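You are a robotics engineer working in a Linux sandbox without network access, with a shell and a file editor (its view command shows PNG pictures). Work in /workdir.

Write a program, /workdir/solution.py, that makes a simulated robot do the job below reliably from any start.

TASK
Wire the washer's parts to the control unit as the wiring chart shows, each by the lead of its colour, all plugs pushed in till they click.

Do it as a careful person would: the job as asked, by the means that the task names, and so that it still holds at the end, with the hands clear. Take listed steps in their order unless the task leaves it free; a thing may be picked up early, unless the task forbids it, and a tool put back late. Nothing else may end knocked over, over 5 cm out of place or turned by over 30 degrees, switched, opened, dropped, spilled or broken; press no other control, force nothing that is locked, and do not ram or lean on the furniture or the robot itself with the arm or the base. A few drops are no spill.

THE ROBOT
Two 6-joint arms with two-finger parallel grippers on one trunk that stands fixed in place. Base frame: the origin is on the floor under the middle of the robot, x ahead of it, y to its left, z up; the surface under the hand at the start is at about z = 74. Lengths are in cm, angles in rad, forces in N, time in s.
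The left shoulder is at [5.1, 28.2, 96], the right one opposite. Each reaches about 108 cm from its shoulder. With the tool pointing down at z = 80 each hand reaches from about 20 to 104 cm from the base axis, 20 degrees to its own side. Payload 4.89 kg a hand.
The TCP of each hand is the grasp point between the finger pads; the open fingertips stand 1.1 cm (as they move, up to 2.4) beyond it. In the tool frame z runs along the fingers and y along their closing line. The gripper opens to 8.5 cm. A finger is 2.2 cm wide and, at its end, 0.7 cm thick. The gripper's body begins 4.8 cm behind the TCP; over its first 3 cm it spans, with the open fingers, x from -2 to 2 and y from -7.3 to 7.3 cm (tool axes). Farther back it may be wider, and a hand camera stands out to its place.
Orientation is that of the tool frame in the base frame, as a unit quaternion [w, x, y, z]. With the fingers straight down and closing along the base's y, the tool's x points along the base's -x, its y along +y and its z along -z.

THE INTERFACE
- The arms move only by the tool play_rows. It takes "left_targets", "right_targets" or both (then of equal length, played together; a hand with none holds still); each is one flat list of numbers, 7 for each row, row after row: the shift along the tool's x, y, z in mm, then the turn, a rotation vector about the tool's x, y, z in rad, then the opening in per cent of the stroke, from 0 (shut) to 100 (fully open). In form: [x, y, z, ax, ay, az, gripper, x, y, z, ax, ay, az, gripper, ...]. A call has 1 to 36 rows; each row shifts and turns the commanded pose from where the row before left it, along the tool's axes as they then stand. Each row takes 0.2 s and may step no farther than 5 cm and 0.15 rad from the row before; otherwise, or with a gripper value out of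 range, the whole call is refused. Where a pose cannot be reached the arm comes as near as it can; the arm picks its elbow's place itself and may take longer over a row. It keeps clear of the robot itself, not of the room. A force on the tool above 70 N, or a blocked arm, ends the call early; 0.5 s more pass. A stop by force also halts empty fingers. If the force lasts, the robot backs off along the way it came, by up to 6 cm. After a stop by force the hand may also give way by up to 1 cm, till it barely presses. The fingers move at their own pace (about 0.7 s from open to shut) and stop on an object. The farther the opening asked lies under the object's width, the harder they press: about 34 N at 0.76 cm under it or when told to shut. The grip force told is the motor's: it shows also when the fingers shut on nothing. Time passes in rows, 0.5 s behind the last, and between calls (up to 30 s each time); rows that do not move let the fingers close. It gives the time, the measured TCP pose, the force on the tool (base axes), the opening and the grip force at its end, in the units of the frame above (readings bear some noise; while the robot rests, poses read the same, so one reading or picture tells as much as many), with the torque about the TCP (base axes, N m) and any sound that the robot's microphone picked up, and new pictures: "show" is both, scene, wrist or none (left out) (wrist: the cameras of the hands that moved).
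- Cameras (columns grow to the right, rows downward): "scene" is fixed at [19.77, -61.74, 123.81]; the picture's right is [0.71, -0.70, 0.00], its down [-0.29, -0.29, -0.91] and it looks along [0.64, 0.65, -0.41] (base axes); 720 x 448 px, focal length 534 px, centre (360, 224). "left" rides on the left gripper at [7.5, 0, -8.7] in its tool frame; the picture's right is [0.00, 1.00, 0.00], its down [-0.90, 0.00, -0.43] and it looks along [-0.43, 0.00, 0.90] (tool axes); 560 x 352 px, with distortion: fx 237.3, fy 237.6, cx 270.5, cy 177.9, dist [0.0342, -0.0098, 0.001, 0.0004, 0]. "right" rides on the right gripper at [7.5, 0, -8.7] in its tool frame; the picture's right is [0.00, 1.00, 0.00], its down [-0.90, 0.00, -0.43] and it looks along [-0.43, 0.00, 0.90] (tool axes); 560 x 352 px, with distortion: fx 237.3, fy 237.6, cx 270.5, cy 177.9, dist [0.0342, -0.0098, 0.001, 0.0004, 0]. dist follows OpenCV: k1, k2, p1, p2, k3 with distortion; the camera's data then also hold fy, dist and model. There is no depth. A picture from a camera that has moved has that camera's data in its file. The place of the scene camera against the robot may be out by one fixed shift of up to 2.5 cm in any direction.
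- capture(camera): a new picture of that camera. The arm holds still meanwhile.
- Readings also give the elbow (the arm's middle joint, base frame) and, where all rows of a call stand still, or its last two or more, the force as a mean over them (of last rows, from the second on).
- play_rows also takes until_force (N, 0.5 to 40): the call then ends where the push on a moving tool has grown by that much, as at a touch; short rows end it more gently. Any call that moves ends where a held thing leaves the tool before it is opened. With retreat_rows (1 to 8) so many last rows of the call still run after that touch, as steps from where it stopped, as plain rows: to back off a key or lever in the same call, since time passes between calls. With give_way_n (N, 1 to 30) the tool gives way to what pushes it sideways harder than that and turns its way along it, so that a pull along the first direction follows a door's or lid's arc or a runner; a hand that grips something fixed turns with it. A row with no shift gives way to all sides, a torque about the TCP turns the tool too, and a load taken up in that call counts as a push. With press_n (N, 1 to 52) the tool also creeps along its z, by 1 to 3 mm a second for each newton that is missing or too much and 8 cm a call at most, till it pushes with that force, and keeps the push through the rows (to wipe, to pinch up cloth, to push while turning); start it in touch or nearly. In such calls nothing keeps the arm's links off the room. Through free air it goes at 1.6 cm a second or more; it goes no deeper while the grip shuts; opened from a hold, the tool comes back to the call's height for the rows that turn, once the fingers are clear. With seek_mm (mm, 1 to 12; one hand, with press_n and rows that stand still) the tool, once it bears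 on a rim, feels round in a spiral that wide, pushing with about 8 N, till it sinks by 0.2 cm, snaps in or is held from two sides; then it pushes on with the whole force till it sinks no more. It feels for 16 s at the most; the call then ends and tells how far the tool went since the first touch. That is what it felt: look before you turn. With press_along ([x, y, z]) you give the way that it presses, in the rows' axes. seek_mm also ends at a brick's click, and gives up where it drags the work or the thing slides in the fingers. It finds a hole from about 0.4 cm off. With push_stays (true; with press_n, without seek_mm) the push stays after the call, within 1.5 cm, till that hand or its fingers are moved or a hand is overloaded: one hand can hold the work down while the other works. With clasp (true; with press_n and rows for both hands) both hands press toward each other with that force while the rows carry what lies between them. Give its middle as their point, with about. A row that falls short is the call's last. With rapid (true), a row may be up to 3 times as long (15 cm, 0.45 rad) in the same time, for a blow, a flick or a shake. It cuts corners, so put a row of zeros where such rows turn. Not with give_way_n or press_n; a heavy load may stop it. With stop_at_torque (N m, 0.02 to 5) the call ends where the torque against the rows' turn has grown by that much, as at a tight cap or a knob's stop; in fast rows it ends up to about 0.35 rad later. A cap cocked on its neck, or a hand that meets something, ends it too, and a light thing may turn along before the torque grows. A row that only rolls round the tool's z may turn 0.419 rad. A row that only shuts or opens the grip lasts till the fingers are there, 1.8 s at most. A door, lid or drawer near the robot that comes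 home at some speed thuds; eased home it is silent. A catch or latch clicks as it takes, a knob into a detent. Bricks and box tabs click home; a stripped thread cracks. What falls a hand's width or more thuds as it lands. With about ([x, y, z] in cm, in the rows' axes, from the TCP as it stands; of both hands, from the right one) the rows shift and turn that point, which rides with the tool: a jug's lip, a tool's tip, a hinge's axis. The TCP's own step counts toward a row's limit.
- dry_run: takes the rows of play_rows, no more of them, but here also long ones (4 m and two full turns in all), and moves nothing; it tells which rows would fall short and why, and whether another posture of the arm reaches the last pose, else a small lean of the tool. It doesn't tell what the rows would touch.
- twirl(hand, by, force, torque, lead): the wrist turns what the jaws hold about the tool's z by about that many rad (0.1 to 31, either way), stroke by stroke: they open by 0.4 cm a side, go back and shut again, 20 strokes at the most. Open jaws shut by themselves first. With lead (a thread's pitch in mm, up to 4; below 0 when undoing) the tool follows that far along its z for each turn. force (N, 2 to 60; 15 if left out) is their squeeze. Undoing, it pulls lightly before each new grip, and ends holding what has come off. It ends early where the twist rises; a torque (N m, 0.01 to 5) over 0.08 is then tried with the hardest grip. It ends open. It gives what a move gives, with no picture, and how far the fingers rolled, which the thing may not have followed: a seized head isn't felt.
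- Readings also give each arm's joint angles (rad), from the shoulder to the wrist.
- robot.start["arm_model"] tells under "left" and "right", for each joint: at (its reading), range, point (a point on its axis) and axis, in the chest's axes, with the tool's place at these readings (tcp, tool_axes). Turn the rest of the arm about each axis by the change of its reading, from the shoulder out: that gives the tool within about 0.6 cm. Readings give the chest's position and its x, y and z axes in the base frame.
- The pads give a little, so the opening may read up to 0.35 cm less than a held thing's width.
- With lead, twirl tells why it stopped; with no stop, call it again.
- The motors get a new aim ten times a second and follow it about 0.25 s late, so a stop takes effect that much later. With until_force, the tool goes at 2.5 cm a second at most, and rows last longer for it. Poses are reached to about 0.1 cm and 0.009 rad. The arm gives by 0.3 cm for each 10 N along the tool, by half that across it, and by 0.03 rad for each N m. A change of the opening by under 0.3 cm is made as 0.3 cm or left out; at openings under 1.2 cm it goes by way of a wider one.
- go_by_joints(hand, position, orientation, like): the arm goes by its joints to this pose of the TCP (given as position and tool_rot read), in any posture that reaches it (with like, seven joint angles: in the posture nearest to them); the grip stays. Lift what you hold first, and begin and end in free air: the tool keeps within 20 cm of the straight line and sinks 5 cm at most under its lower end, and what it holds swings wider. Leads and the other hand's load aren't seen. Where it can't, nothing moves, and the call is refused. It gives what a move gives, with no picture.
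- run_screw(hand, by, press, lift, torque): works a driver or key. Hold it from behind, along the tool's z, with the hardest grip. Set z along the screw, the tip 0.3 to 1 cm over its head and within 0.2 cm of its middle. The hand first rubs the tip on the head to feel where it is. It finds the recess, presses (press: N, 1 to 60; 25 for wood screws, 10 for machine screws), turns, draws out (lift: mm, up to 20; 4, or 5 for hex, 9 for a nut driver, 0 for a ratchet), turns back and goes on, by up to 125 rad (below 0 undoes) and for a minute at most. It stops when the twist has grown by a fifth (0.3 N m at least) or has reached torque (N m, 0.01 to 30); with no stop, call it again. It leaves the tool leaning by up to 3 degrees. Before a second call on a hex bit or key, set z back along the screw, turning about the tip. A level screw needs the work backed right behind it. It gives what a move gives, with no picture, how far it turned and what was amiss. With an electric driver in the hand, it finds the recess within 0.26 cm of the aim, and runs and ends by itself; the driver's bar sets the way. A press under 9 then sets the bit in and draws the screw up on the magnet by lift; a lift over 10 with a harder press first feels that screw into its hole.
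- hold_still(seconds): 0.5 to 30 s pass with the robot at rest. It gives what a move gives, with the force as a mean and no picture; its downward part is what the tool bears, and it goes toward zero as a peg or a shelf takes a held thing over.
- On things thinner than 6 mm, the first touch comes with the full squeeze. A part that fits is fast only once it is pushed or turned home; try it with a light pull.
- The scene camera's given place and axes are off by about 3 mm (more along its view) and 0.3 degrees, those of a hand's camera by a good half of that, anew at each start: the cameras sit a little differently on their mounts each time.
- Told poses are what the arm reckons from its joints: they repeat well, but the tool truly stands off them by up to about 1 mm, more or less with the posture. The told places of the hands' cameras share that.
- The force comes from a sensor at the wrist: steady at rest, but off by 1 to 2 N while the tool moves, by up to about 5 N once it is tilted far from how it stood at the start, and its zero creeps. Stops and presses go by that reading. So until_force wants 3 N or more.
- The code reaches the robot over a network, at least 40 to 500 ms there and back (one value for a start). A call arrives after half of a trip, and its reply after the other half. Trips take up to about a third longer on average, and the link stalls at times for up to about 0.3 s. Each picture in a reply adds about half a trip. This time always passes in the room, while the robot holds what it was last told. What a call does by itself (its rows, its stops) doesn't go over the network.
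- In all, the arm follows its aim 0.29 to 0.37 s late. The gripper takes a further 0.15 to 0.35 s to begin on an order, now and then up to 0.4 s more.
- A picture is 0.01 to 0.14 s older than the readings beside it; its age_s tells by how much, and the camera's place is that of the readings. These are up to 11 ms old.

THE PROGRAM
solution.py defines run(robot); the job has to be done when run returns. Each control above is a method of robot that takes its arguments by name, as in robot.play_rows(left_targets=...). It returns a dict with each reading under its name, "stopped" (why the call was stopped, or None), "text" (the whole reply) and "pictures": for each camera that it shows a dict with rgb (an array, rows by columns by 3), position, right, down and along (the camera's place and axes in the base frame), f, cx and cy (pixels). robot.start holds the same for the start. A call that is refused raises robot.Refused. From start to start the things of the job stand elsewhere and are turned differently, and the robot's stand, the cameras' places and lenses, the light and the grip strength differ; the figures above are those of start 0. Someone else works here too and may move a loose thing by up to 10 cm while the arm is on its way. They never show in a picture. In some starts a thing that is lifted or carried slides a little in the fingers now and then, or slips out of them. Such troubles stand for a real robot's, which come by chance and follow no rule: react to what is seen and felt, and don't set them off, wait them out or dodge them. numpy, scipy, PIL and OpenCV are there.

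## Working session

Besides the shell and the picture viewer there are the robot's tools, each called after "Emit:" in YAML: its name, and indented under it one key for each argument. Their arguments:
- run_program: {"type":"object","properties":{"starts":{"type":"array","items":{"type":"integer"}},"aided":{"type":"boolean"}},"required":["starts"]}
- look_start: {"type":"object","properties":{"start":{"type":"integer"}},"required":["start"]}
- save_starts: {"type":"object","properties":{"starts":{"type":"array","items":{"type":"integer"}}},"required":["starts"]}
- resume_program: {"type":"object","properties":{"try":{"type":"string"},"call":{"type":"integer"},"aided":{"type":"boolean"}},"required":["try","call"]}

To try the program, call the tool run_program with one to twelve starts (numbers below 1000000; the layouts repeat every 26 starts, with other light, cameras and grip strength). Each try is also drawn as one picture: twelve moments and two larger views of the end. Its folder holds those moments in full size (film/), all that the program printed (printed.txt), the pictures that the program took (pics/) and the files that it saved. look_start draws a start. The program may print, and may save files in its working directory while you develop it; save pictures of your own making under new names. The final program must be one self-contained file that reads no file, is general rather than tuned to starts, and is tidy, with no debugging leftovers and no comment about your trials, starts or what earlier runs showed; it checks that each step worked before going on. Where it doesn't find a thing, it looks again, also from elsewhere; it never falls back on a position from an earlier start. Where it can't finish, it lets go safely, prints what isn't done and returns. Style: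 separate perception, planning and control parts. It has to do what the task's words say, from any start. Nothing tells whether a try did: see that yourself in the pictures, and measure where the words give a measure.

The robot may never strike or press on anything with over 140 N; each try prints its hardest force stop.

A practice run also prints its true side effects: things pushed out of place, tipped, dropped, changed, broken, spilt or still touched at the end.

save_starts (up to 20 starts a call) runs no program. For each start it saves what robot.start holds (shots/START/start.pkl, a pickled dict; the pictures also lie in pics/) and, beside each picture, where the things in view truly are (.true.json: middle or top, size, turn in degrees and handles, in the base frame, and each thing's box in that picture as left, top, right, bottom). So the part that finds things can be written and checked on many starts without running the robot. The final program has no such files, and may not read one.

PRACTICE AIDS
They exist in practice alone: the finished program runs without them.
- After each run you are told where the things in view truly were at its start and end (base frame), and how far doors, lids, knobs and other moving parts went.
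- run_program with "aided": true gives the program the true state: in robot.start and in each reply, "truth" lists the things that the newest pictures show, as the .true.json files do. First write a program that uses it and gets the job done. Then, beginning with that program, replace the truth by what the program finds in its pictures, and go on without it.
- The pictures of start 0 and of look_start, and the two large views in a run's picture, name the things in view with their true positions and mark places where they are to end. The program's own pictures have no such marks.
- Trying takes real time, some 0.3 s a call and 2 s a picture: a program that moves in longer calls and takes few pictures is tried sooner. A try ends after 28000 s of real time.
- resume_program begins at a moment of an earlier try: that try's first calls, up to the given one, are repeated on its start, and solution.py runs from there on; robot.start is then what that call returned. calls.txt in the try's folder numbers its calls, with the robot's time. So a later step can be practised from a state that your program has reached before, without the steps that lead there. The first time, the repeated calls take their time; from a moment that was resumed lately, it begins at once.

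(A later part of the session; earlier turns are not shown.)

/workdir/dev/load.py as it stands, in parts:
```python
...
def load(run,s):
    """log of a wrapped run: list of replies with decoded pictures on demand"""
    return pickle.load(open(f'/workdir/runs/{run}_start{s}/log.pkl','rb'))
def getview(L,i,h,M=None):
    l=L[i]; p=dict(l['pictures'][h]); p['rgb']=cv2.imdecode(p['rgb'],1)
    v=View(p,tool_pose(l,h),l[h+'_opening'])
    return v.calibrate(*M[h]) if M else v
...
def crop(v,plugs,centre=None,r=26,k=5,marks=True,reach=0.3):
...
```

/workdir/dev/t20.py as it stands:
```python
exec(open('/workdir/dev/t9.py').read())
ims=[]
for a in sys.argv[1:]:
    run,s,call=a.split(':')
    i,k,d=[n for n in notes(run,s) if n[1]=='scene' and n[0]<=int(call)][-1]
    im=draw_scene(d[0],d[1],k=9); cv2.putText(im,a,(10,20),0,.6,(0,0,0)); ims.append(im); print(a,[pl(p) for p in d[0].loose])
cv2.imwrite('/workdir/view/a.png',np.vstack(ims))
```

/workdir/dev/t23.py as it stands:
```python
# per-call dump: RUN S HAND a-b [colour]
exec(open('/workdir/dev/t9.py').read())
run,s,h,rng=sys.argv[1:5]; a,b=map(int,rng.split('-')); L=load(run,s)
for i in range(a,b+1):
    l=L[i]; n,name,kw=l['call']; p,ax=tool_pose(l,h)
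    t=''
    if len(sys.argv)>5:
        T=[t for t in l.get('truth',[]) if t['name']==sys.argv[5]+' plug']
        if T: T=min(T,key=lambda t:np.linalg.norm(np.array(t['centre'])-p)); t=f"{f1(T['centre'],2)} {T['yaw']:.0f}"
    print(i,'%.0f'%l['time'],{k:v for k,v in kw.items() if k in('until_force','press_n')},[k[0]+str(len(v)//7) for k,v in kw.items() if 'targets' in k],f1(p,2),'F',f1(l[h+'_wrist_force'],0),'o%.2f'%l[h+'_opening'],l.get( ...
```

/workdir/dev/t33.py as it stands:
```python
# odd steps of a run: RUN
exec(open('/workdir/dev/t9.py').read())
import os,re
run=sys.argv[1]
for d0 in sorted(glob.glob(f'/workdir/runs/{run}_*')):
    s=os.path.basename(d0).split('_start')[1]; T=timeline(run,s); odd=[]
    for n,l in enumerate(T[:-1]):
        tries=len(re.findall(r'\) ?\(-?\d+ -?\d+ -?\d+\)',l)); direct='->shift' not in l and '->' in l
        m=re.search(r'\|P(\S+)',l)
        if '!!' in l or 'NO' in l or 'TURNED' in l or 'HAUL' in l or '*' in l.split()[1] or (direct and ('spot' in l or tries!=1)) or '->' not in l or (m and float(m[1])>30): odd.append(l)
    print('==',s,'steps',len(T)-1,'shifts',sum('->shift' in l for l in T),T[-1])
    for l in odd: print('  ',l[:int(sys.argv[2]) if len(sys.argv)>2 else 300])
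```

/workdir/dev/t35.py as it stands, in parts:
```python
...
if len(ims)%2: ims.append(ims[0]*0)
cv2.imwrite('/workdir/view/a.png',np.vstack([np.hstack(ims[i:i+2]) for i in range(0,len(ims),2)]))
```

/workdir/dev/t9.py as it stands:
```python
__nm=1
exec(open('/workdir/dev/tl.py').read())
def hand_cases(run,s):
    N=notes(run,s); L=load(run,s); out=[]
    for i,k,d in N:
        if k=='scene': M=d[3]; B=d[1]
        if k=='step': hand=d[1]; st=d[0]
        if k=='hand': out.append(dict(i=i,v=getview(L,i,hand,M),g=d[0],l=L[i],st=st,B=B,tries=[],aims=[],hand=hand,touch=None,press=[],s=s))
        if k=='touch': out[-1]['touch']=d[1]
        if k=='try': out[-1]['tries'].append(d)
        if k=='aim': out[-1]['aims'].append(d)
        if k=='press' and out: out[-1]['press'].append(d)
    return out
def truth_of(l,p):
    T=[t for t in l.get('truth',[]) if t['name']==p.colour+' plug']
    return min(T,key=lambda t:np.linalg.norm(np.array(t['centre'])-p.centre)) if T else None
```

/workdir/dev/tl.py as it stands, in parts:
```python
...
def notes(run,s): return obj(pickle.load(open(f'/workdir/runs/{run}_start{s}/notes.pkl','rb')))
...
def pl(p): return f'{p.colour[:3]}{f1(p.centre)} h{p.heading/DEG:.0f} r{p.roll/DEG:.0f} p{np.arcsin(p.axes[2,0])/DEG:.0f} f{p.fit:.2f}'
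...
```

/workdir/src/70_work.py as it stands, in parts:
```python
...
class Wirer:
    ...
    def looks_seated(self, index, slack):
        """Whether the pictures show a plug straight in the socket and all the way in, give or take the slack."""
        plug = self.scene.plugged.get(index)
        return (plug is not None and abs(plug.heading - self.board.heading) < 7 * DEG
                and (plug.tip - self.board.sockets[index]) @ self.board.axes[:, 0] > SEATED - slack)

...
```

Emit:
run_program:
  starts: [77,86,83,66,67,72,73,74,75,76,65,59]

```text
start 77: the program ran to its end; ended at 915 s after 365 calls; force stops 0; side effects: none; picture: runs/024_start77/film.png
truly, at the start (base frame, cm): red lead middle [81.5, 16.4, 74.3]; red plug middle [80.9, 44.4, 74.8], turned 1.0 degrees; red plug middle [82.7, -11.4, 74.8], turned 179.0 degrees; blue lead middle [78.5, 8.2, 74.4]; blue plug middle [82.8, 35.9, 74.8], turned -10.0 degrees; blue plug middle [75.9, -19.7, 74.8], turned 178.0 degrees; yellow lead middle [78.3, 5.4, 74.4]; yellow plug middle [73.9, 33.1, 74.8], turned 10.0 degrees; yellow plug middle [84.3, -22.0, 74.8], turned -163.0 degrees; green lead middle [66.9, -0.7, 74.3]; green plug middle [67.2, 27.4, 74.8], turned -1.0 degrees; green plug middle [66.5, -28.8, 74.8], turned 179.0 degrees; purple lead middle [80.7, -11.9, 74.4]; purple plug middle [83.7, 16.0, 74.8], turned -6.0 degrees; purple plug middle [77.7, -39.8, 74.8], turned 173.0 degrees
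truly, at the end (base frame, cm): red lead middle [76.8, 15.3, 75.7]; red plug middle [85.0, 32.0, 78.5], turned -91.0 degrees; red plug middle [85.0, 4.2, 78.5], turned -90.0 degrees; blue lead middle [75.5, 7.4, 75.7]; blue plug middle [85.0, 19.5, 78.5], turned -91.0 degrees; blue plug middle [85.0, -8.4, 78.5], turned -89.0 degrees; yellow lead middle [76.1, -1.4, 76.6]; yellow plug middle [85.0, 8.4, 78.5], turned -91.0 degrees; yellow plug middle [85.0, -17.5, 78.5], turned 90.0 degrees; green lead middle [71.5, -12.9, 75.6]; green plug middle [85.0, 0.0, 78.5], turned -90.0 degrees; green plug middle [85.0, -26.0, 78.5], turned -90.0 degrees; purple lead middle [75.1, -15.8, 75.8]; purple plug middle [85.0, -4.2, 78.5], turned -91.0 degrees; purple plug middle [85.0, -34.5, 78.5], turned -90.0 degrees
Done: all plugs are home.

start 86: the program ran to its end; ended at 1240 s after 522 calls; force stops 0; side effects: none; picture: runs/024_start86/film.png
truly, at the start (base frame, cm): red lead middle [67.3, 4.1, 74.3]; red plug middle [63.9, 31.9, 74.8], turned 17.0 degrees; red plug middle [69.6, -23.9, 74.8], turned -174.0 degrees; blue lead middle [79.4, 9.3, 74.4]; blue plug middle [76.5, 37.2, 74.8], turned -2.0 degrees; blue plug middle [84.9, -18.2, 74.8], turned -172.0 degrees; yellow lead middle [79.9, 1.2, 74.4]; yellow plug middle [81.5, 29.1, 74.8], turned -2.0 degrees; yellow plug middle [79.1, -26.7, 74.8], turned -175.0 degrees; green lead middle [65.8, -4.4, 74.3]; green plug middle [62.9, 23.5, 74.8], turned 8.0 degrees; green plug middle [68.0, -32.5, 74.8], turned -176.0 degrees; purple lead middle [77.7, 2.1, 74.3]; purple plug middle [73.8, 29.8, 74.8], turned 11.0 degrees; purple plug middle [83.4, -25.1, 74.8], turned -173.0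 degrees
truly, at the end (base frame, cm): red lead middle [73.3, 14.7, 76.4]; red plug middle [85.0, 32.0, 78.5], turned -89.0 degrees; red plug middle [84.9, 4.1, 78.5], turned -87.0 degrees; blue lead middle [72.1, 4.1, 75.7]; blue plug middle [85.0, 19.4, 78.5], turned -88.0 degrees; blue plug middle [85.0, -8.4, 78.5], turned -91.0 degrees; yellow lead middle [75.6, -1.3, 75.8]; yellow plug middle [84.9, 8.5, 78.5], turned -93.0 degrees; yellow plug middle [85.0, -17.5, 78.4], turned 91.0 degrees; green lead middle [72.8, -8.6, 76.9]; green plug middle [85.0, 0.0, 78.5], turned -90.0 degrees; green plug middle [84.9, -25.9, 78.5], turned -92.0 degrees; purple lead middle [76.9, -13.7, 77.7]; purple plug middle [85.0, -4.2, 78.5], turned -90.0 degrees
blue plug: the plug slipped out
blue plug: the fingers met something
Done: all plugs are home.

start 83: the program ran to its end; ended at 1248 s after 463 calls; force stops 0; side effects: none; picture: runs/024_start83/film.png
truly, at the start (base frame, cm): red lead middle [80.1, 16.5, 74.4]; red plug middle [77.4, 44.4, 74.8], turned 7.0 degrees; red plug middle [84.8, -11.0, 74.8], turned -167.0 degrees; blue lead middle [76.2, 3.5, 74.3]; blue plug middle [76.3, 31.6, 74.8], turned 0.0 degrees; blue plug middle [76.0, -24.6, 74.8], turned 180.0 degrees; yellow lead middle [82.3, 1.5, 74.4]; yellow plug middle [82.3, 29.5, 74.8], turned -3.0 degrees; yellow plug middle [83.1, -26.4, 74.8], turned -179.0 degrees; green lead middle [64.3, -7.7, 74.3]; green plug middle [63.6, 20.4, 74.8], turned 2.0 degrees; green plug middle [65.1, -35.8, 74.8], turned -178.0 degrees; purple lead middle [82.9, -5.7, 74.3]; purple plug middle [85.0, 22.2, 74.8], turned 3.0 degrees; purple plug middle [80.7, -33.5, 74.8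], turned 179.0 degrees
truly, at the end (base frame, cm): red lead middle [75.9, 12.9, 75.7]; red plug middle [85.0, 31.9, 78.5], turned -88.0 degrees; red plug middle [85.0, 4.1, 78.5], turned -87.0 degrees; blue lead middle [73.6, 3.8, 75.6]; blue plug middle [85.0, 19.5, 78.5], turned -91.0 degrees; blue plug middle [85.0, -8.4, 78.5], turned -89.0 degrees; yellow lead middle [77.7, -4.0, 77.1]; yellow plug middle [85.0, 8.4, 78.5], turned -90.0 degrees; yellow plug middle [85.0, -17.5, 78.5], turned -90.0 degrees; green lead middle [73.1, -10.5, 76.1]; green plug middle [85.0, 0.0, 78.5], turned -90.0 degrees; green plug middle [85.0, -26.0, 78.5], turned -90.0 degrees; purple lead middle [77.2, -13.9, 77.0]; purple plug middle [85.0, -4.2, 78.5], turned 92.0 degrees; purple plug middle [85.0, -34.4, 78.5], turned -92.0 degrees
Done: all plugs are home.

start 66: the program ran to its end; ended at 1191 s after 441 calls; force stops 0; side effects: none; picture: runs/024_start66/film.png
truly, at the start (base frame, cm): red lead middle [69.4, 2.8, 74.3]; red plug middle [69.3, 30.9, 74.8], turned 0.0 degrees; red plug middle [69.5, -25.3, 74.8], turned -180.0 degrees; blue lead middle [83.4, 6.9, 74.3]; blue plug middle [82.1, 35.0, 74.8], turned 1.0 degrees; blue plug middle [84.6, -21.2, 74.8], turned -177.0 degrees; yellow lead middle [81.1, 1.0, 74.3]; yellow plug middle [79.7, 29.0, 74.8], turned 4.0 degrees; yellow plug middle [83.0, -27.1, 74.8], turned -177.0 degrees; green lead middle [65.9, -5.5, 74.3]; green plug middle [66.9, 22.6, 74.8], turned -2.0 degrees; green plug middle [64.9, -33.6, 74.8], turned 178.0 degrees; purple lead middle [81.0, -5.7, 74.5]; purple plug middle [84.5, 22.0, 74.8], turned -12.0 degrees; purple plug middle [77.2,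 -33.4, 74.8], turned 175.0 degrees
truly, at the end (base frame, cm): red lead middle [74.3, 13.3, 76.7]; red plug middle [85.0, 32.0, 78.5], turned -89.0 degrees; red plug middle [85.0, 4.2, 78.5], turned -88.0 degrees; blue lead middle [72.7, 5.3, 75.6]; blue plug middle [85.0, 19.5, 78.5], turned -91.0 degrees; blue plug middle [85.0, -8.4, 78.5], turned -89.0 degrees; yellow lead middle [72.8, -8.3, 75.8]; yellow plug middle [84.9, 8.5, 78.5], turned -93.0 degrees; yellow plug middle [85.0, -17.5, 78.5], turned -88.0 degrees; green lead middle [71.8, -11.5, 75.8]; green plug middle [85.0, 0.0, 78.5], turned -90.0 degrees; green plug middle [85.0, -26.0, 78.5], turned -90.0 degrees; purple lead middle [74.1, -15.7, 76.1]; purple plug middle [85.0, -4.2, 78.5], turned -90.0 degrees; purple plug middle [85.0, -34.5, 78.5], turned -91.0 degrees
purple plug: the plug was held back on its way
Done: all plugs are home.

start 67: the program ran to its end; ended at 862 s after 338 calls; force stops 0; side effects: none; picture: runs/024_start67/film.png
truly, at the start (base frame, cm): red lead middle [69.8, 5.2, 74.3]; red plug middle [70.7, 33.3, 74.8], turned 0.0 degrees; red plug middle [65.1, -22.4, 74.8], turned 160.0 degrees; blue lead middle [79.8, 9.7, 74.3]; blue plug middle [83.2, 37.6, 74.8], turned -7.0 degrees; blue plug middle [76.4, -18.2, 74.8], turned 173.0 degrees; yellow lead middle [81.6, -11.6, 74.3]; yellow plug middle [79.8, 16.5, 74.8], turned 4.0 degrees; yellow plug middle [83.3, -39.6, 74.8], turned -176.0 degrees; green lead middle [67.4, -15.6, 74.3]; green plug middle [67.3, 12.4, 74.8], turned 0.0 degrees; green plug middle [67.4, -43.8, 74.8], turned -180.0 degrees; purple lead middle [75.5, -2.2, 74.3]; purple plug middle [79.9,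 25.5, 74.8], turned -11.0 degrees; purple plug middle [73.1, -30.2, 74.8], turned 178.0 degrees
truly, at the end (base frame, cm): red lead middle [73.2, 9.5, 75.9]; red plug middle [85.0, 27.0, 78.5], turned -90.0 degrees; red plug middle [85.0, -0.8, 78.5], turned -89.0 degrees; blue lead middle [76.5, 3.1, 75.6]; blue plug middle [85.0, 14.5, 78.5], turned -90.0 degrees; blue plug middle [84.9, -13.4, 78.5], turned -91.0 degrees; yellow lead middle [78.1, -13.4, 75.6]; yellow plug middle [85.0, 3.4, 78.5], turned -91.0 degrees; yellow plug middle [85.0, -22.5, 78.5], turned -90.0 degrees; green lead middle [72.3, -14.8, 75.6]; green plug middle [85.0, -5.0, 78.5], turned -90.0 degrees; green plug middle [85.0, -31.0, 78.5], turned -92.0 degrees; purple lead middle [75.7, -19.4, 75.8]; purple plug middle [85.0, -9.2, 78.5], turned -92.0 degrees; purple plug middle [85.0, -39.5, 78.5], turned -90.0 degrees
Done: all plugs are home.

start 72: the program ran to its end; ended at 1068 s after 467 calls; force stops 0; side effects: none; picture: runs/024_start72/film.png
truly, at the start (base frame, cm): red lead middle [71.6, 8.3, 74.3]; red plug middle [72.0, 36.4, 74.8], turned -1.0 degrees; red plug middle [71.3, -19.8, 74.8], turned 179.0 degrees; blue lead middle [84.2, 9.7, 74.5]; blue plug middle [84.6, 37.8, 74.8], turned 1.0 degrees; blue plug middle [83.4, -18.3, 74.8], turned 179.0 degrees; yellow lead middle [82.8, -3.3, 74.3]; yellow plug middle [79.6, 24.3, 74.8], turned 13.0 degrees; yellow plug middle [84.7, -31.0, 74.8], turned -167.0 degrees; green lead middle [67.6, -2.7, 74.3]; green plug middle [67.3, 25.4, 74.8], turned 1.0 degrees; green plug middle [68.0, -30.8, 74.8], turned -179.0 degrees; purple lead middle [74.9, -2.8, 74.3]; purple plug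 middle [74.0, 25.3, 74.8], turned 2.0 degrees; purple plug middle [75.8, -30.8, 74.8], turned -178.0 degrees
truly, at the end (base frame, cm): red lead middle [73.4, 14.0, 76.1]; red plug middle [85.0, 32.0, 78.5], turned -89.0 degrees; red plug middle [85.0, 4.1, 78.5], turned -88.0 degrees; blue lead middle [72.6, 7.5, 75.8]; blue plug middle [85.0, 19.5, 78.5], turned -91.0 degrees; blue plug middle [85.0, -8.4, 78.5], turned -90.0 degrees; yellow lead middle [71.7, -2.8, 75.6]; yellow plug middle [85.0, 8.4, 78.5], turned -90.0 degrees; yellow plug middle [85.0, -17.5, 78.5], turned -90.0 degrees; green lead middle [72.9, -14.6, 76.4]; green plug middle [84.9, 0.1, 78.5], turned -93.0 degrees; purple lead middle [74.5, -14.6, 76.5]; purple plug middle [85.0, -4.1, 78.5], turned -92.0 degrees
Done: all plugs are home.

start 73: the program ran to its end; ended at 972 s after 370 calls; force stops 0; side effects: none; picture: runs/024_start73/film.png
truly, at the start (base frame, cm): red lead middle [69.2, 8.3, 74.3]; red plug middle [67.5, 36.3, 74.8], turned 3.0 degrees; red plug middle [70.9, -19.7, 74.8], turned -177.0 degrees; blue lead middle [75.4, 15.6, 74.3]; blue plug middle [74.9, 43.7, 74.8], turned 1.0 degrees; blue plug middle [75.9, -12.5, 74.8], turned -179.0 degrees; yellow lead middle [84.3, 0.5, 74.3]; yellow plug middle [84.9, 28.6, 74.8], turned -2.0 degrees; yellow plug middle [83.3, -27.5, 74.8], turned 172.0 degrees; green lead middle [65.8, -3.2, 74.3]; green plug middle [66.5, 24.9, 74.8], turned -2.0 degrees; green plug middle [65.0, -31.3, 74.8], turned 178.0 degrees; purple lead middle [81.4, 10.2, 74.3]; purple plug middle [80.4, 38.3, 74.8], turned 2.0 degrees; purple plug middle [82.1, -17.9, 74.8], turned -180.0 degrees
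truly, at the end (base frame, cm): red lead middle [72.9, 19.6, 75.9]; red plug middle [85.0, 37.0, 78.5], turned -89.0 degrees; red plug middle [85.0, 9.2, 78.5], turned -89.0 degrees; blue lead middle [71.8, 10.8, 75.8]; blue plug middle [85.0, 24.5, 78.4], turned -91.0 degrees; blue plug middle [85.0, -3.4, 78.5], turned -90.0 degrees; yellow lead middle [72.6, -2.9, 75.8]; yellow plug middle [85.0, 13.4, 78.5], turned -89.0 degrees; yellow plug middle [85.0, -12.5, 78.5], turned -89.0 degrees; green lead middle [72.1, -5.5, 76.3]; green plug middle [85.0, 5.0, 78.5], turned -90.0 degrees; green plug middle [85.0, -21.0, 78.5], turned -90.0 degrees; purple lead middle [76.0, -9.2, 76.4]; purple plug middle [85.0, 0.8, 78.5], turned -90.0 degrees; purple plug middle [85.0, -29.5, 78.5], turned 88.0 degrees
red plug: the plug slipped out
Done: all plugs are home.

start 74: the program ran to its end; ended at 1048 s after 417 calls; force stops 0; side effects: none; picture: runs/024_start74/film.png
truly, at the start (base frame, cm): red lead middle [67.9, 16.6, 74.3]; red plug middle [65.1, 44.5, 74.8], turned 6.0 degrees; red plug middle [70.9, -11.3, 74.8], turned -171.0 degrees; blue lead middle [80.3, 16.0, 74.3]; blue plug middle [83.9, 43.9, 74.8], turned -11.0 degrees; blue plug middle [77.5, -12.0, 74.8], turned 173.0 degrees; yellow lead middle [80.9, -0.9, 74.3]; yellow plug middle [84.8, 26.9, 74.8], turned -12.0 degrees; yellow plug middle [78.1, -28.9, 74.8], turned 175.0 degrees; green lead middle [64.8, 8.6, 74.3]; green plug middle [63.7, 36.7, 74.8], turned 3.0 degrees; green plug middle [64.9, -19.5, 74.8], turned 179.0 degrees; purple lead middle [73.2, 0.6, 74.3]; purple plug middle [73.4, 28.7, 74.8], turned -2.0 degrees; purple plug middle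 [71.8, -27.5, 74.8], turned 176.0 degrees
truly, at the end (base frame, cm): red lead middle [74.7, 22.8, 76.7]; red plug middle [85.0, 42.0, 78.5], turned -89.0 degrees; red plug middle [85.0, 14.1, 78.5], turned -87.0 degrees; blue lead middle [71.9, 16.5, 75.7]; blue plug middle [85.0, 29.5, 78.5], turned -90.0 degrees; blue plug middle [85.0, 1.6, 78.5], turned -90.0 degrees; yellow lead middle [71.5, 4.6, 75.7]; yellow plug middle [85.0, 18.4, 78.5], turned -90.0 degrees; yellow plug middle [85.0, -7.5, 78.5], turned -90.0 degrees; green lead middle [73.9, -1.7, 75.9]; green plug middle [85.0, 10.0, 78.5], turned -92.0 degrees; green plug middle [85.0, -16.0, 78.5], turned -90.0 degrees; purple lead middle [74.9, -4.3, 76.7]; purple plug middle [85.0, 5.8, 78.5], turned -91.0 degrees; purple plug middle [85.0, -24.5, 78.5], turned -92.0 degrees
Done: all plugs are home.

start 75: the program ran to its end; ended at 1110 s after 397 calls; force stops 0; side effects: none; picture: runs/024_start75/film.png
truly, at the start (base frame, cm): red lead middle [75.9, 10.1, 74.4]; red plug middle [80.1, 37.6, 74.8], turned 1.0 degrees; red plug middle [71.2, -17.4, 74.8], turned 170.0 degrees; blue lead middle [80.6, 1.9, 74.4]; blue plug middle [82.6, 29.7, 74.8], turned -4.0 degrees; blue plug middle [80.6, -25.9, 74.8], turned -173.0 degrees; yellow lead middle [77.6, 7.1, 74.4]; yellow plug middle [74.8, 34.9, 74.8], turned 3.0 degrees; yellow plug middle [84.7, -19.7, 74.8], turned -160.0 degrees; green lead middle [65.5, 3.0, 74.3]; green plug middle [65.1, 31.1, 74.8], turned 1.0 degrees; green plug middle [65.9, -25.1, 74.8], turned -179.0 degrees; purple lead middle [81.5, -9.8, 74.3]; purple plug middle [84.0, 17.9, 74.8], turned -2.0 degrees; purple plug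 middle [77.8, -37.5, 74.8], turned 174.0 degrees
truly, at the end (base frame, cm): red lead middle [78.5, 14.3, 76.7]; red plug middle [85.0, 32.0, 78.5], turned 90.0 degrees; red plug middle [85.0, 4.2, 78.5], turned -89.0 degrees; blue lead middle [77.4, 2.8, 77.1]; blue plug middle [85.0, 19.5, 78.5], turned 89.0 degrees; blue plug middle [85.0, -8.4, 78.5], turned -89.0 degrees; yellow lead middle [75.0, -8.4, 76.3]; yellow plug middle [85.0, 8.4, 78.5], turned -90.0 degrees; yellow plug middle [85.0, -17.5, 78.5], turned -89.0 degrees; green lead middle [71.5, -11.5, 75.9]; green plug middle [85.0, 0.0, 78.5], turned -90.0 degrees; green plug middle [85.0, -26.0, 78.5], turned -91.0 degrees; purple lead middle [77.5, -14.3, 75.9]; purple plug middle [85.0, -4.2, 78.5], turned -91.0 degrees; purple plug middle [85.0, -34.5, 78.5], turned -91.0 degrees
Done: all plugs are home.

start 76: the program ran to its end; ended at 1187 s after 465 calls; force stops 0; side effects: none; picture: runs/024_start76/film.png
truly, at the start (base frame, cm): red lead middle [74.6, 13.9, 74.4]; red plug middle [79.5, 41.3, 74.8], turned -10.0 degrees; red plug middle [75.7, -13.4, 74.8], turned -168.0 degrees; blue lead middle [82.7, 7.2, 74.3]; blue plug middle [80.7, 35.2, 74.8], turned 4.0 degrees; blue plug middle [84.7, -20.9, 74.8], turned -176.0 degrees; yellow lead middle [78.7, -2.4, 74.3]; yellow plug middle [79.2, 25.7, 74.8], turned -1.0 degrees; yellow plug middle [78.3, -30.5, 74.8], turned 179.0 degrees; green lead middle [66.0, -8.7, 74.3]; green plug middle [68.0, 19.3, 74.8], turned -5.0 degrees; green plug middle [64.1, -36.8, 74.8], turned 176.0 degrees; purple lead middle [71.0, -2.6, 74.3]; purple plug middle [72.5, 25.2, 74.8], turned -15.0 degrees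; purple plug middle [68.6, -30.5, 74.8], turned 170.0 degrees
truly, at the end (base frame, cm): red lead middle [73.2, 14.8, 75.9]; red plug middle [85.0, 32.0, 78.5], turned -89.0 degrees; red plug middle [84.9, 4.1, 78.5], turned -87.0 degrees; blue lead middle [73.2, 6.1, 75.9]; blue plug middle [85.0, 19.5, 78.5], turned -91.0 degrees; blue plug middle [85.0, -8.4, 78.6], turned -89.0 degrees; yellow lead middle [73.0, -7.1, 75.5]; yellow plug middle [85.0, 8.4, 78.5], turned -90.0 degrees; yellow plug middle [85.0, -17.5, 78.5], turned -90.0 degrees; green lead middle [72.1, -10.7, 75.9]; green plug middle [85.0, 0.0, 78.5], turned -90.0 degrees; green plug middle [85.0, -26.0, 78.5], turned -90.0 degrees; purple lead middle [75.0, -14.8, 76.5]; purple plug middle [85.0, -4.2, 78.5], turned -90.0 degrees; purple plug middle [85.0, -34.5, 78.5], turned -91.0 degrees
Done: all plugs are home.

start 65: the program ran to its end; ended at 943 s after 391 calls; force stops 0; side effects: none; picture: runs/024_start65/film.png
truly, at the start (base frame, cm): red lead middle [70.3, 3.0, 74.3]; red plug middle [69.5, 31.1, 74.8], turned 2.0 degrees; red plug middle [71.0, -25.1, 74.8], turned -179.0 degrees; blue lead middle [84.0, 2.2, 74.3]; blue plug middle [83.1, 30.2, 74.8], turned 2.0 degrees; blue plug middle [85.0, -25.9, 74.8], turned -178.0 degrees; yellow lead middle [81.3, -10.1, 74.3]; yellow plug middle [80.6, 17.9, 74.8], turned 2.0 degrees; yellow plug middle [82.1, -38.2, 74.8], turned -178.0 degrees; green lead middle [64.9, 5.9, 74.3]; green plug middle [65.1, 34.0, 74.8], turned 0.0 degrees; green plug middle [64.7, -22.2, 74.8], turned 180.0 degrees; purple lead middle [73.4, -4.7, 74.3]; purple plug middle [74.3, 23.4, 74.8], turned -2.0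 degrees; purple plug middle [72.5, -32.7, 74.8], turned 178.0 degrees
truly, at the end (base frame, cm): red lead middle [75.0, 12.5, 76.5]; red plug middle [85.0, 32.0, 78.5], turned -89.0 degrees; red plug middle [85.0, 4.1, 78.5], turned -87.0 degrees; blue lead middle [78.7, 0.7, 75.6]; blue plug middle [85.0, 19.5, 78.5], turned -88.0 degrees; blue plug middle [85.0, -8.4, 78.5], turned -90.0 degrees; yellow lead middle [78.2, -7.0, 75.7]; yellow plug middle [85.0, 8.4, 78.5], turned -90.0 degrees; yellow plug middle [85.0, -17.5, 78.5], turned -90.0 degrees; green lead middle [74.5, -11.7, 76.1]; green plug middle [85.0, 0.0, 78.5], turned -91.0 degrees; green plug middle [85.0, -26.0, 78.5], turned -90.0 degrees; purple lead middle [75.0, -14.3, 76.3]; purple plug middle [85.0, -4.2, 78.5], turned -92.0 degrees; purple plug middle [85.0, -34.5, 78.5], turned -90.0 degrees
Done: all plugs are home.

start 59: the program ran to its end; ended at 1085 s after 410 calls; force stops 0; side effects: none; picture: runs/024_start59/film.png
truly, at the start (base frame, cm): red lead middle [71.4, 13.5, 74.4]; red plug middle [71.8, 41.4, 74.8], turned 1.0 degrees; red plug middle [71.5, -14.4, 74.8], turned -177.0 degrees; blue lead middle [78.2, 5.1, 74.3]; blue plug middle [79.5, 33.2, 74.8], turned -3.0 degrees; blue plug middle [76.9, -23.0, 74.8], turned 177.0 degrees; yellow lead middle [81.0, -5.4, 74.3]; yellow plug middle [83.6, 22.6, 74.8], turned -5.0 degrees; yellow plug middle [78.4, -33.4, 74.8], turned 175.0 degrees; green lead middle [66.8, -7.6, 74.3]; green plug middle [67.2, 20.5, 74.8], turned -1.0 degrees; green plug middle [66.5, -35.7, 74.8], turned 179.0 degrees; purple lead middle [69.3, 1.8, 74.4]; purple plug middle [68.8, 29.8, 74.8],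 turned 4.0 degrees; purple plug middle [68.9, -26.3, 74.8], turned -177.0 degrees
truly, at the end (base frame, cm): red lead middle [73.6, 13.9, 76.2]; red plug middle [85.0, 32.0, 78.5], turned -89.0 degrees; red plug middle [85.0, 4.2, 78.5], turned -89.0 degrees; blue lead middle [71.9, 5.4, 75.6]; blue plug middle [85.0, 19.5, 78.5], turned -90.0 degrees; blue plug middle [85.0, -8.4, 78.5], turned -90.0 degrees; yellow lead middle [72.2, -6.6, 75.6]; yellow plug middle [85.0, 8.4, 78.5], turned -90.0 degrees; yellow plug middle [85.0, -17.5, 78.5], turned -90.0 degrees; green lead middle [71.6, -12.1, 76.0]; green plug middle [85.0, 0.0, 78.5], turned -90.0 degrees; green plug middle [85.0, -26.0, 78.5], turned -90.0 degrees; purple lead middle [75.3, -14.4, 76.7]; purple plug middle [85.0, -4.2, 78.5], turned -90.0 degrees; purple plug middle [85.0, -34.5, 78.5], turned -91.0 degrees
Done: all plugs are home.
```

```bash
cd /workdir; python3 dev/t33.py 024 200; python3 - <<'EOF'
exec(open('/workdir/dev/t9.py').read())
ims=[]
for s in ('86','72'):
    L=load('024',s); i=[i for i,k,d in notes('024',s) if k=='scene'][-1]
    for j in (i-4,i-2):
        im=cv2.imdecode(L[j]['pictures']['right']['rgb'],1)[::-1,::-1,::-1].copy(); im=cv2.resize(im,None,fx=1.3,fy=1.3); cv2.putText(im,f'{s}:{j}',(5,15),0,.5,(255,255,255)); ims.append(im)
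cv2.imwrite('/workdir/view/a.png',np.vstack([np.hstack(ims[:2]),np.hstack(ims[2:])]))
EOF
```

```text
== 59 steps 14 shifts 1 #409 0+10/10
   #315 0+10/10 !!push (3,) |P49.7 0.73 NO
   #345 0+10/10 !!push (5,) |P52.2 0.7 NO
   #378 0+10/10 !!push (6,) |P50.4 0.73 NO
== 65 steps 15 shifts 5 #390 0+10/10
== 66 steps 17 shifts 6 #440 0+10/10
   #14 10+0/0 R red(69.4 -24.8 74.8) h-90 r3 p1 f0.84 ->3 q0 c0.03 (-0.4 -0.0 -0.3) o3.0 e0 z(16 0) |hand (0.06 -0.00) (-1 0) s(0.01 0.05) |t(-0.10 0.12) 1 | (0.16 -0.04 0.10)(0 1 1) (0.44 -0.03 0.19)(0 
   #343 1+9/9 L pur(83.0 10.5 74.8) h36 r1 p-1 f0.82 ->shift q3 c1.33 (-0.2 0.9 0.1) o4.1 e0 z(6 -31) spot(78.4 -4.5) z(0.14 -0.52 -0.84) !!setback ('the plug was held back on its way',)
   #408 0+10/10 !!push (8,) |P51.7 0.82 NO
== 67 steps 12 shifts 2 #337 0+10/10
   #99 7+3/3 L yel(79.4 15.8 74.8) h88 r-5 p-3 f0.88 ->2 q0 c0.03 (-0.3 -0.0 -0.1) o2.9 e0 z(12 -5) |hand (0.01 0.18) (3 -8) s(0.13 0.06) |t(0.21 0.03) -8 | (0.34 -0.00 -0.23)(0 0 1) (0.44 0.01 -0.14)(1 
== 72 steps 17 shifts 3 #466 0+10/10
   #296 2+8/8 R yel(84.8 -35.0 74.7) h-84 r1 p-0 f0.85 ->tow q0 c0.24 (-17.2 -3.9 -0.6) o1.8 e0 z(0 0) !!pull (array([-14.34,  21.69,   0.  ]),)
   #371 0+10/10 !!push (4,) |P49.3 0.76 NO
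   #402 0+10/10 !!push (8,) |P50.6 0.76 NO
   #434 0+10/10 !!push (6,) |P50.2 0.79 NO
== 73 steps 14 shifts 3 #369 0+10/10
   #42 9+1/1 R red(70.8 -19.3 74.8) h-87 r5 p2 f0.78 ->3 q0 c0.02 (-0.4 0.0 -0.1) o2.9 e0 z(17 5) !!setback ('the plug slipped out',)
== 74 steps 15 shifts 3 #416 0+10/10
   #264 3+7/7 L yel(77.0 31.5 74.8) h79 r0 p-1 f0.90 ->2 q0 c0.05 (-0.3 -0.0 -0.1) o2.9 e0 z(7 -0) |hand (0.02 0.13) (-3 -0) s(0.05 0.01) |t(0.03 0.12) -0 | (0.19 -0.01 0.04)(-3 0 -1) (0.19 -0.02 0.12)(1
   #384 0+10/10 !!push (8,) |P50.8 0.78 NO
== 75 steps 14 shifts 4 #396 0+10/10
   #239 4+6/6 L blu(77.8 29.0 74.9) h98 r-90 p0 f0.89 ->1 q0 c0.00 (-0.4 0.3 -0.0) o2.9 e0 z(15 0) TURNED 1.92 |hand (0.12 0.15) (-0 0) s(0.07 0.02) |t(0.13 0.15) 1 | (0.54 -0.04 -0.00)(0 1 1) |P13.7 0.4
   #280 3+7/7 L red(78.9 41.2 74.9) h98 r87 p1 f0.92 ->0 q0 c0.07 (-0.4 -0.1 0.0) o3.0 e0 z(16 -7) TURNED 1.89 |hand (0.03 -0.04) (1 0) s(0.08 0.05) |t(-0.06 0.04) 0 | (0.47 0.02 0.05)(0 -0 0) |P13.7 0.5
== 76 steps 16 shifts 2 #464 0+10/10
   #338 0+10/10 !!push (6,) |P51.5 0.85 NO
   #370 0+10/10 !!push (8,) |P50.0 0.74 NO
   #400 0+10/10 !!push (5,) |P49.9 0.89 NO
   #432 0+10/10 !!push (7,) |P52.7 0.78 NO
== 77 steps 13 shifts 3 #364 0+10/10
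   #237 4+6/6 R yel(82.3 -25.4 75.0) h-60 r89 p-0 f0.91 ->7 q0 c0.28 (-0.4 0.1 0.0) o3.2 e0 z(15 14) TURNED 1.88 |hand (0.05 0.05) (-0 0) s(-0.00 0.00) |t(-0.01 0.10) 0 | (0.46 0.03 0.09)(-0 -0 -1) |P13.
== 83 steps 16 shifts 4 #462 0+10/10
   #254 4+6/6 L pur(73.2 11.1 74.8) h110 r2 p-3 f0.81 ->5 q0 c0.09 (-0.3 -0.0 -0.1) o2.9 e0 z(5 0) |hand (0.09 0.51) (2 21) s(0.06 -0.12) |t(0.17 0.43) 21 | (0.07 0.09 0.01)(-1 -0 -1) (0.06 -0.16 0.11)(-
   #288 4+6/6 L yel(74.1 8.8 75.3) h127 r-89 p-15 f0.76 ->2 q0 c0.43 (-0.7 0.3 -0.0) o2.9 e-3 z(-0 0) TURNED 1.89 |hand (0.00 -0.09) (-0 0) s(0.06 -0.04) |t(-0.03 -0.06) 0 | (0.50 0.02 0.03)(-0 1 0) |P21
   #361 2+8/8 R pur(77.3 -14.0 75.2) h-38 r72 p-0 f0.90 ->5 q0 c0.33 (0.1 -0.1 -0.0) o3.3 e0 z(8 0) TURNED 1.92 |hand (0.02 0.07) (-1 0) s(0.06 0.05) |t(0.03 0.06) 0 | (0.50 0.03 -0.00)(-1 3 0) |P12.9 0.
   #430 0+10/10 !!push (8,) |P51.5 0.74 NO
== 86 steps 19 shifts 3 #521 0+10/10
   #202 4+6/6 R yel(77.7 -26.8 75.0) h-77 r89 p-0 f0.88 ->7 q0 c0.15 (-0.3 -0.1 -0.0) o3.1 e0 z(8 7) TURNED 1.91 |hand (0.06 0.03) (1 0) s(0.02 -0.03) |t(0.02 0.06) 1 | (0.49 0.03 0.02)(0 0 -0) |P20.9 0.
   #244 3+7/7 R blu(84.2 -27.2 74.8) h-60 r-0 p-2 f0.93 ->shift q1 c0.49 (-0.1 -0.5 0.4) o4.1 e0 z(4 20) spot(76.0 -23.2) z(0.30 0.17 -0.94) !!setback ('the plug slipped out',)
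   #261 3+7/7 R pur(78.5 -33.8 74.9) h-98 r90 p0 f0.93 ->9 q0 c0.03 (-0.4 -0.3 -0.0) o2.9 e0 z(8 0) TURNED 1.91 |hand (0.08 0.13) (-1 0) s(-0.01 0.01) |t(0.06 0.15) 1 | (0.41 0.03 0.09)(0 0 1) |P17.9 0.5
   #349 1+9/9 R blu(84.3 -27.2 74.8) h-64 r-1 p-0 f0.74 ->tow q0 c1.56 (-25.1 0.6 -0.8) o1.8 e0 z(0 0) !!pull (array([-3.85, 23.69,  0.  ]),)
   #370 1+9/9 R blu(83.6 -26.2 74.8) h-87 r-1 p1 f0.66 ->tow q0 c0.52 (-17.3 -3.2 -0.4) o1.8 e0 z(0 0) !!pull (array([-10.59,  19.28,   0.  ]),)
   #391 1+9/9 R blu(83.4 -21.1 74.8) h-46 r-0 p-1 f0.78 ->tow q0 c1.74 (-5.9 0.1 -0.8) o1.8 e0 z(0 0) !!setback ('the fingers met something',)
   #405 1+9/9 R blu(83.4 -21.1 74.8) h-47 r-1 p0 f0.83 ->tow q0 c0.90 (-22.2 1.5 -0.5) o1.8 e0 z(0 0) !!pull (array([-3.49, 21.72,  0.  ]),)
   #456 0+10/10 !!push (4,) |P52.8 0.77 NO
   #489 0+10/10 !!push (5,) |P50.5 0.75 NO
```

View /workdir/view/a.png

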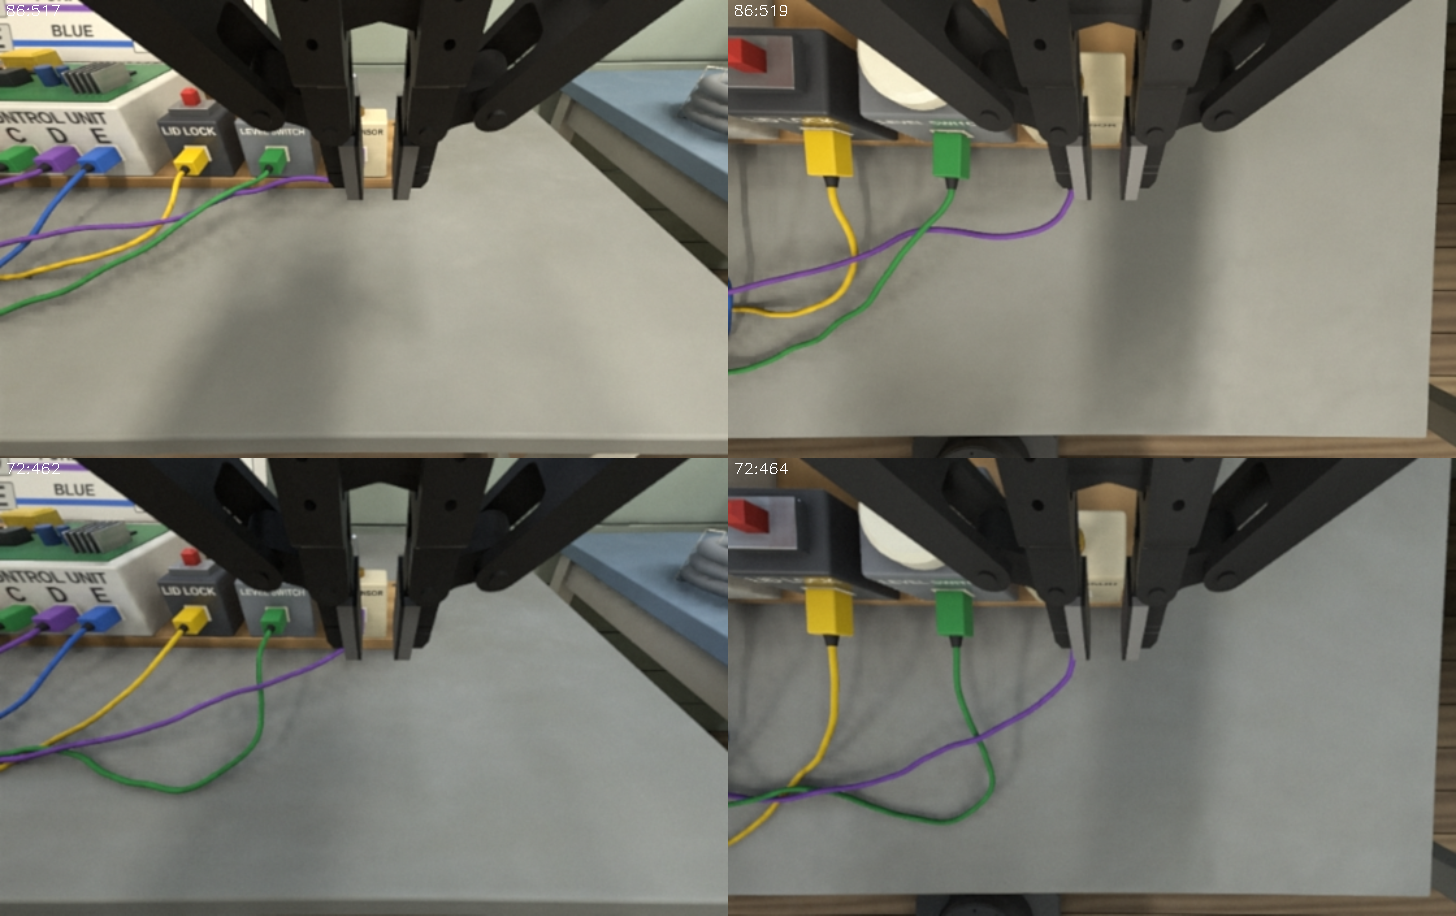

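```bash
cd /workdir && python3 dev/t23.py 024 86 right 353-361 | cut -c1-160; python3 dev/t23.py 024 86 right 374-382 | cut -c1-160; python3 dev/t23.py 024 86 right 409-417 | cut -c1-160; python3 dev/t23.py 024 72 right 300-308 | cut -c1-160; python3 dev/t20.py 024:86:349 024:86:370 024:86:391 024:86:430; cp view/a.png view/b.png; python3 - <<'EOF'
exec(open('/workdir/dev/t9.py').read())
rows=[]
for s in ('86','72'):
    L=load('024',s); i,k,d=[n for n in notes('024',s) if n[1]=='scene'][-1]
    p=d[0].plugged[9]; print(s,pl(p),'depth %.2f'%(p.tip-d[1].sockets[9])[0])
    rows.append(np.hstack([crop(getview(L,j,'right',d[3]),[],d[1].sockets[9]-[1,0,0],36,4) for j in (i-5,i-3,i-1,i)]))
cv2.imwrite('/workdir/view/a.png',np.vstack(rows))
EOF
```

```text
353 882 {'until_force': 6} ['r6'] (74.03 -4.20 76.85) F (-0 0 1) o1.76  stopped in row 6 (right hand): the force on the tool changed by as muc 
354 884 {} ['r1'] (74.04 -4.20 76.86) F (-0 1 0) o0.35   
355 885 {'until_force': 8} ['r2'] (73.60 -1.96 77.63) F (-1 -2 -1) o0.35   
356 887 {'until_force': 8} ['r11'] (73.61 -0.70 77.81) F (3 -3 0) o0.35  stopped in row 2 (right hand): the force on the tool changed by as muc 
357 888 {'until_force': 8} ['r11'] (73.63 -0.40 77.86) F (4 -4 0) o0.35  stopped in row 1 (right hand): the force on the tool changed by as muc 
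358 890 {'until_force': 8} ['r11'] (73.73 -0.15 77.85) F (3 -5 1) o0.35  stopped in row 1 (right hand): the force on the tool changed by as muc 
359 891 {'until_force': 8} ['r10'] (73.98 0.28 77.97) F (3 -5 0) o0.35  stopped in row 1 (right hand): the force on the tool changed by as muc 
360 892 {'until_force': 8} ['r10'] (74.06 0.60 78.04) F (4 -6 0) o0.35  stopped in row 1 (right hand): the force on the tool changed by as muc 
361 894 {} ['r1'] (74.13 0.32 77.99) F (0 -3 -0) o1.76   
374 924 {'until_force': 6} ['r6'] (79.46 -9.12 76.43) F (-0 0 2) o1.76   
375 925 {} ['r1'] (79.48 -9.11 76.42) F (1 1 2) o0.27   
376 927 {'until_force': 8} ['r2'] (78.35 -7.15 77.70) F (0 0 -1) o0.27   
377 932 {'until_force': 8} ['r10'] (74.36 0.18 77.80) F (2 -3 -0) o0.27  stopped in row 5 (right hand): the force on the tool changed by as muc 
378 933 {'until_force': 8} ['r6'] (74.31 0.40 77.81) F (3 -4 0) o0.27  stopped in row 1 (right hand): the force on the tool changed by as muc 
379 934 {'until_force': 8} ['r6'] (74.24 0.54 77.85) F (4 -4 -0) o0.27  stopped in row 1 (right hand): the force on the tool changed by as muc 
380 936 {'until_force': 8} ['r6'] (74.25 0.62 77.89) F (4 -5 0) o0.27  stopped in row 1 (right hand): the force on the tool changed by as muc 
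381 937 {'until_force': 8} ['r6'] (74.21 0.61 77.85) F (5 -5 0) o0.27  stopped in row 1 (right hand): the force on the tool changed by as muc 
382 939 {} ['r1'] (74.36 0.46 77.94) F (0 -3 0) o1.72   
409 998 {'until_force': 6} ['r6'] (69.40 -3.82 76.46) F (-0 1 0) o1.83   
410 999 {} ['r1'] (69.40 -3.82 76.45) F (0 1 0) o0.31   
411 1001 {'until_force': 8} ['r2'] (69.04 -1.71 77.75) F (1 0 -1) o0.31   
412 1004 {'until_force': 8} ['r10'] (68.55 2.95 77.75) F (5 -2 1) o0.31  stopped in row 3 (right hand): the force on the tool changed by as muc 
413 1005 {'until_force': 8} ['r8'] (68.68 3.43 77.87) F (6 -3 -0) o0.31  stopped in row 1 (right hand): the force on the tool changed by as muc 
414 1006 {'until_force': 8} ['r8'] (68.92 4.09 78.00) F (5 -2 0) o0.31  stopped in row 1 (right hand): the force on the tool changed by as muc 
415 1008 {'until_force': 8} ['r8'] (69.00 4.36 78.05) F (6 -4 0) o0.31  stopped in row 1 (right hand): the force on the tool changed by as muc 
416 1011 {} ['r1'] (69.19 4.10 78.01) F (3 -2 -1) o1.79   
417 1012 {} ['r3'] (69.03 4.03 82.78) F (12 -9 -5) o1.87   
300 703 {'until_force': 6} ['r6'] (79.19 -18.26 76.43) F (1 0 2) o1.80   
301 704 {} ['r1'] (79.19 -18.26 76.43) F (1 1 -0) o0.40   
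302 706 {'until_force': 8} ['r2'] (77.82 -16.13 77.71) F (1 1 -0) o0.40   
303 715 {'until_force': 8} ['r12'] (67.02 0.48 77.81) F (4 -0 -0) o0.40  stopped in row 11 (right hand): the force on the tool changed by as mu 
304 716 {'until_force': 8} ['r2'] (66.81 0.80 77.79) F (6 -2 0) o0.40  stopped in row 1 (right hand): the force on the tool changed by as muc 
305 718 {'until_force': 8} ['r2'] (66.76 1.02 77.83) F (8 -1 -0) o0.40  stopped in row 1 (right hand): the force on the tool changed by as muc 
306 720 {} ['r1'] (66.91 0.87 77.84) F (1 -1 -1) o1.76   
307 721 {} ['r3'] (66.73 0.95 82.61) F (10 -2 -3) o1.87   
308 722 {} ['r2'] (67.45 0.44 89.25) F (28 -8 -19) o2.05   
024:86:349 ['blu(84.3 -27.2 74.8) h-64 r-1 p-0 f0.74']
024:86:370 ['blu(83.6 -26.2 74.8) h-87 r-1 p1 f0.66']
024:86:391 ['blu(83.4 -21.1 74.8) h-46 r-0 p-1 f0.78']
024:86:430 ['blu(78.3 -14.7 74.9) h-32 r-1 p-6 f0.63']
86 pur(84.5 -34.4 78.4) h-3 r-0 p-1 f0.94 depth 0.95
72 pur(84.4 -34.5 78.4) h-2 r-0 p-2 f0.94 depth 0.96
```

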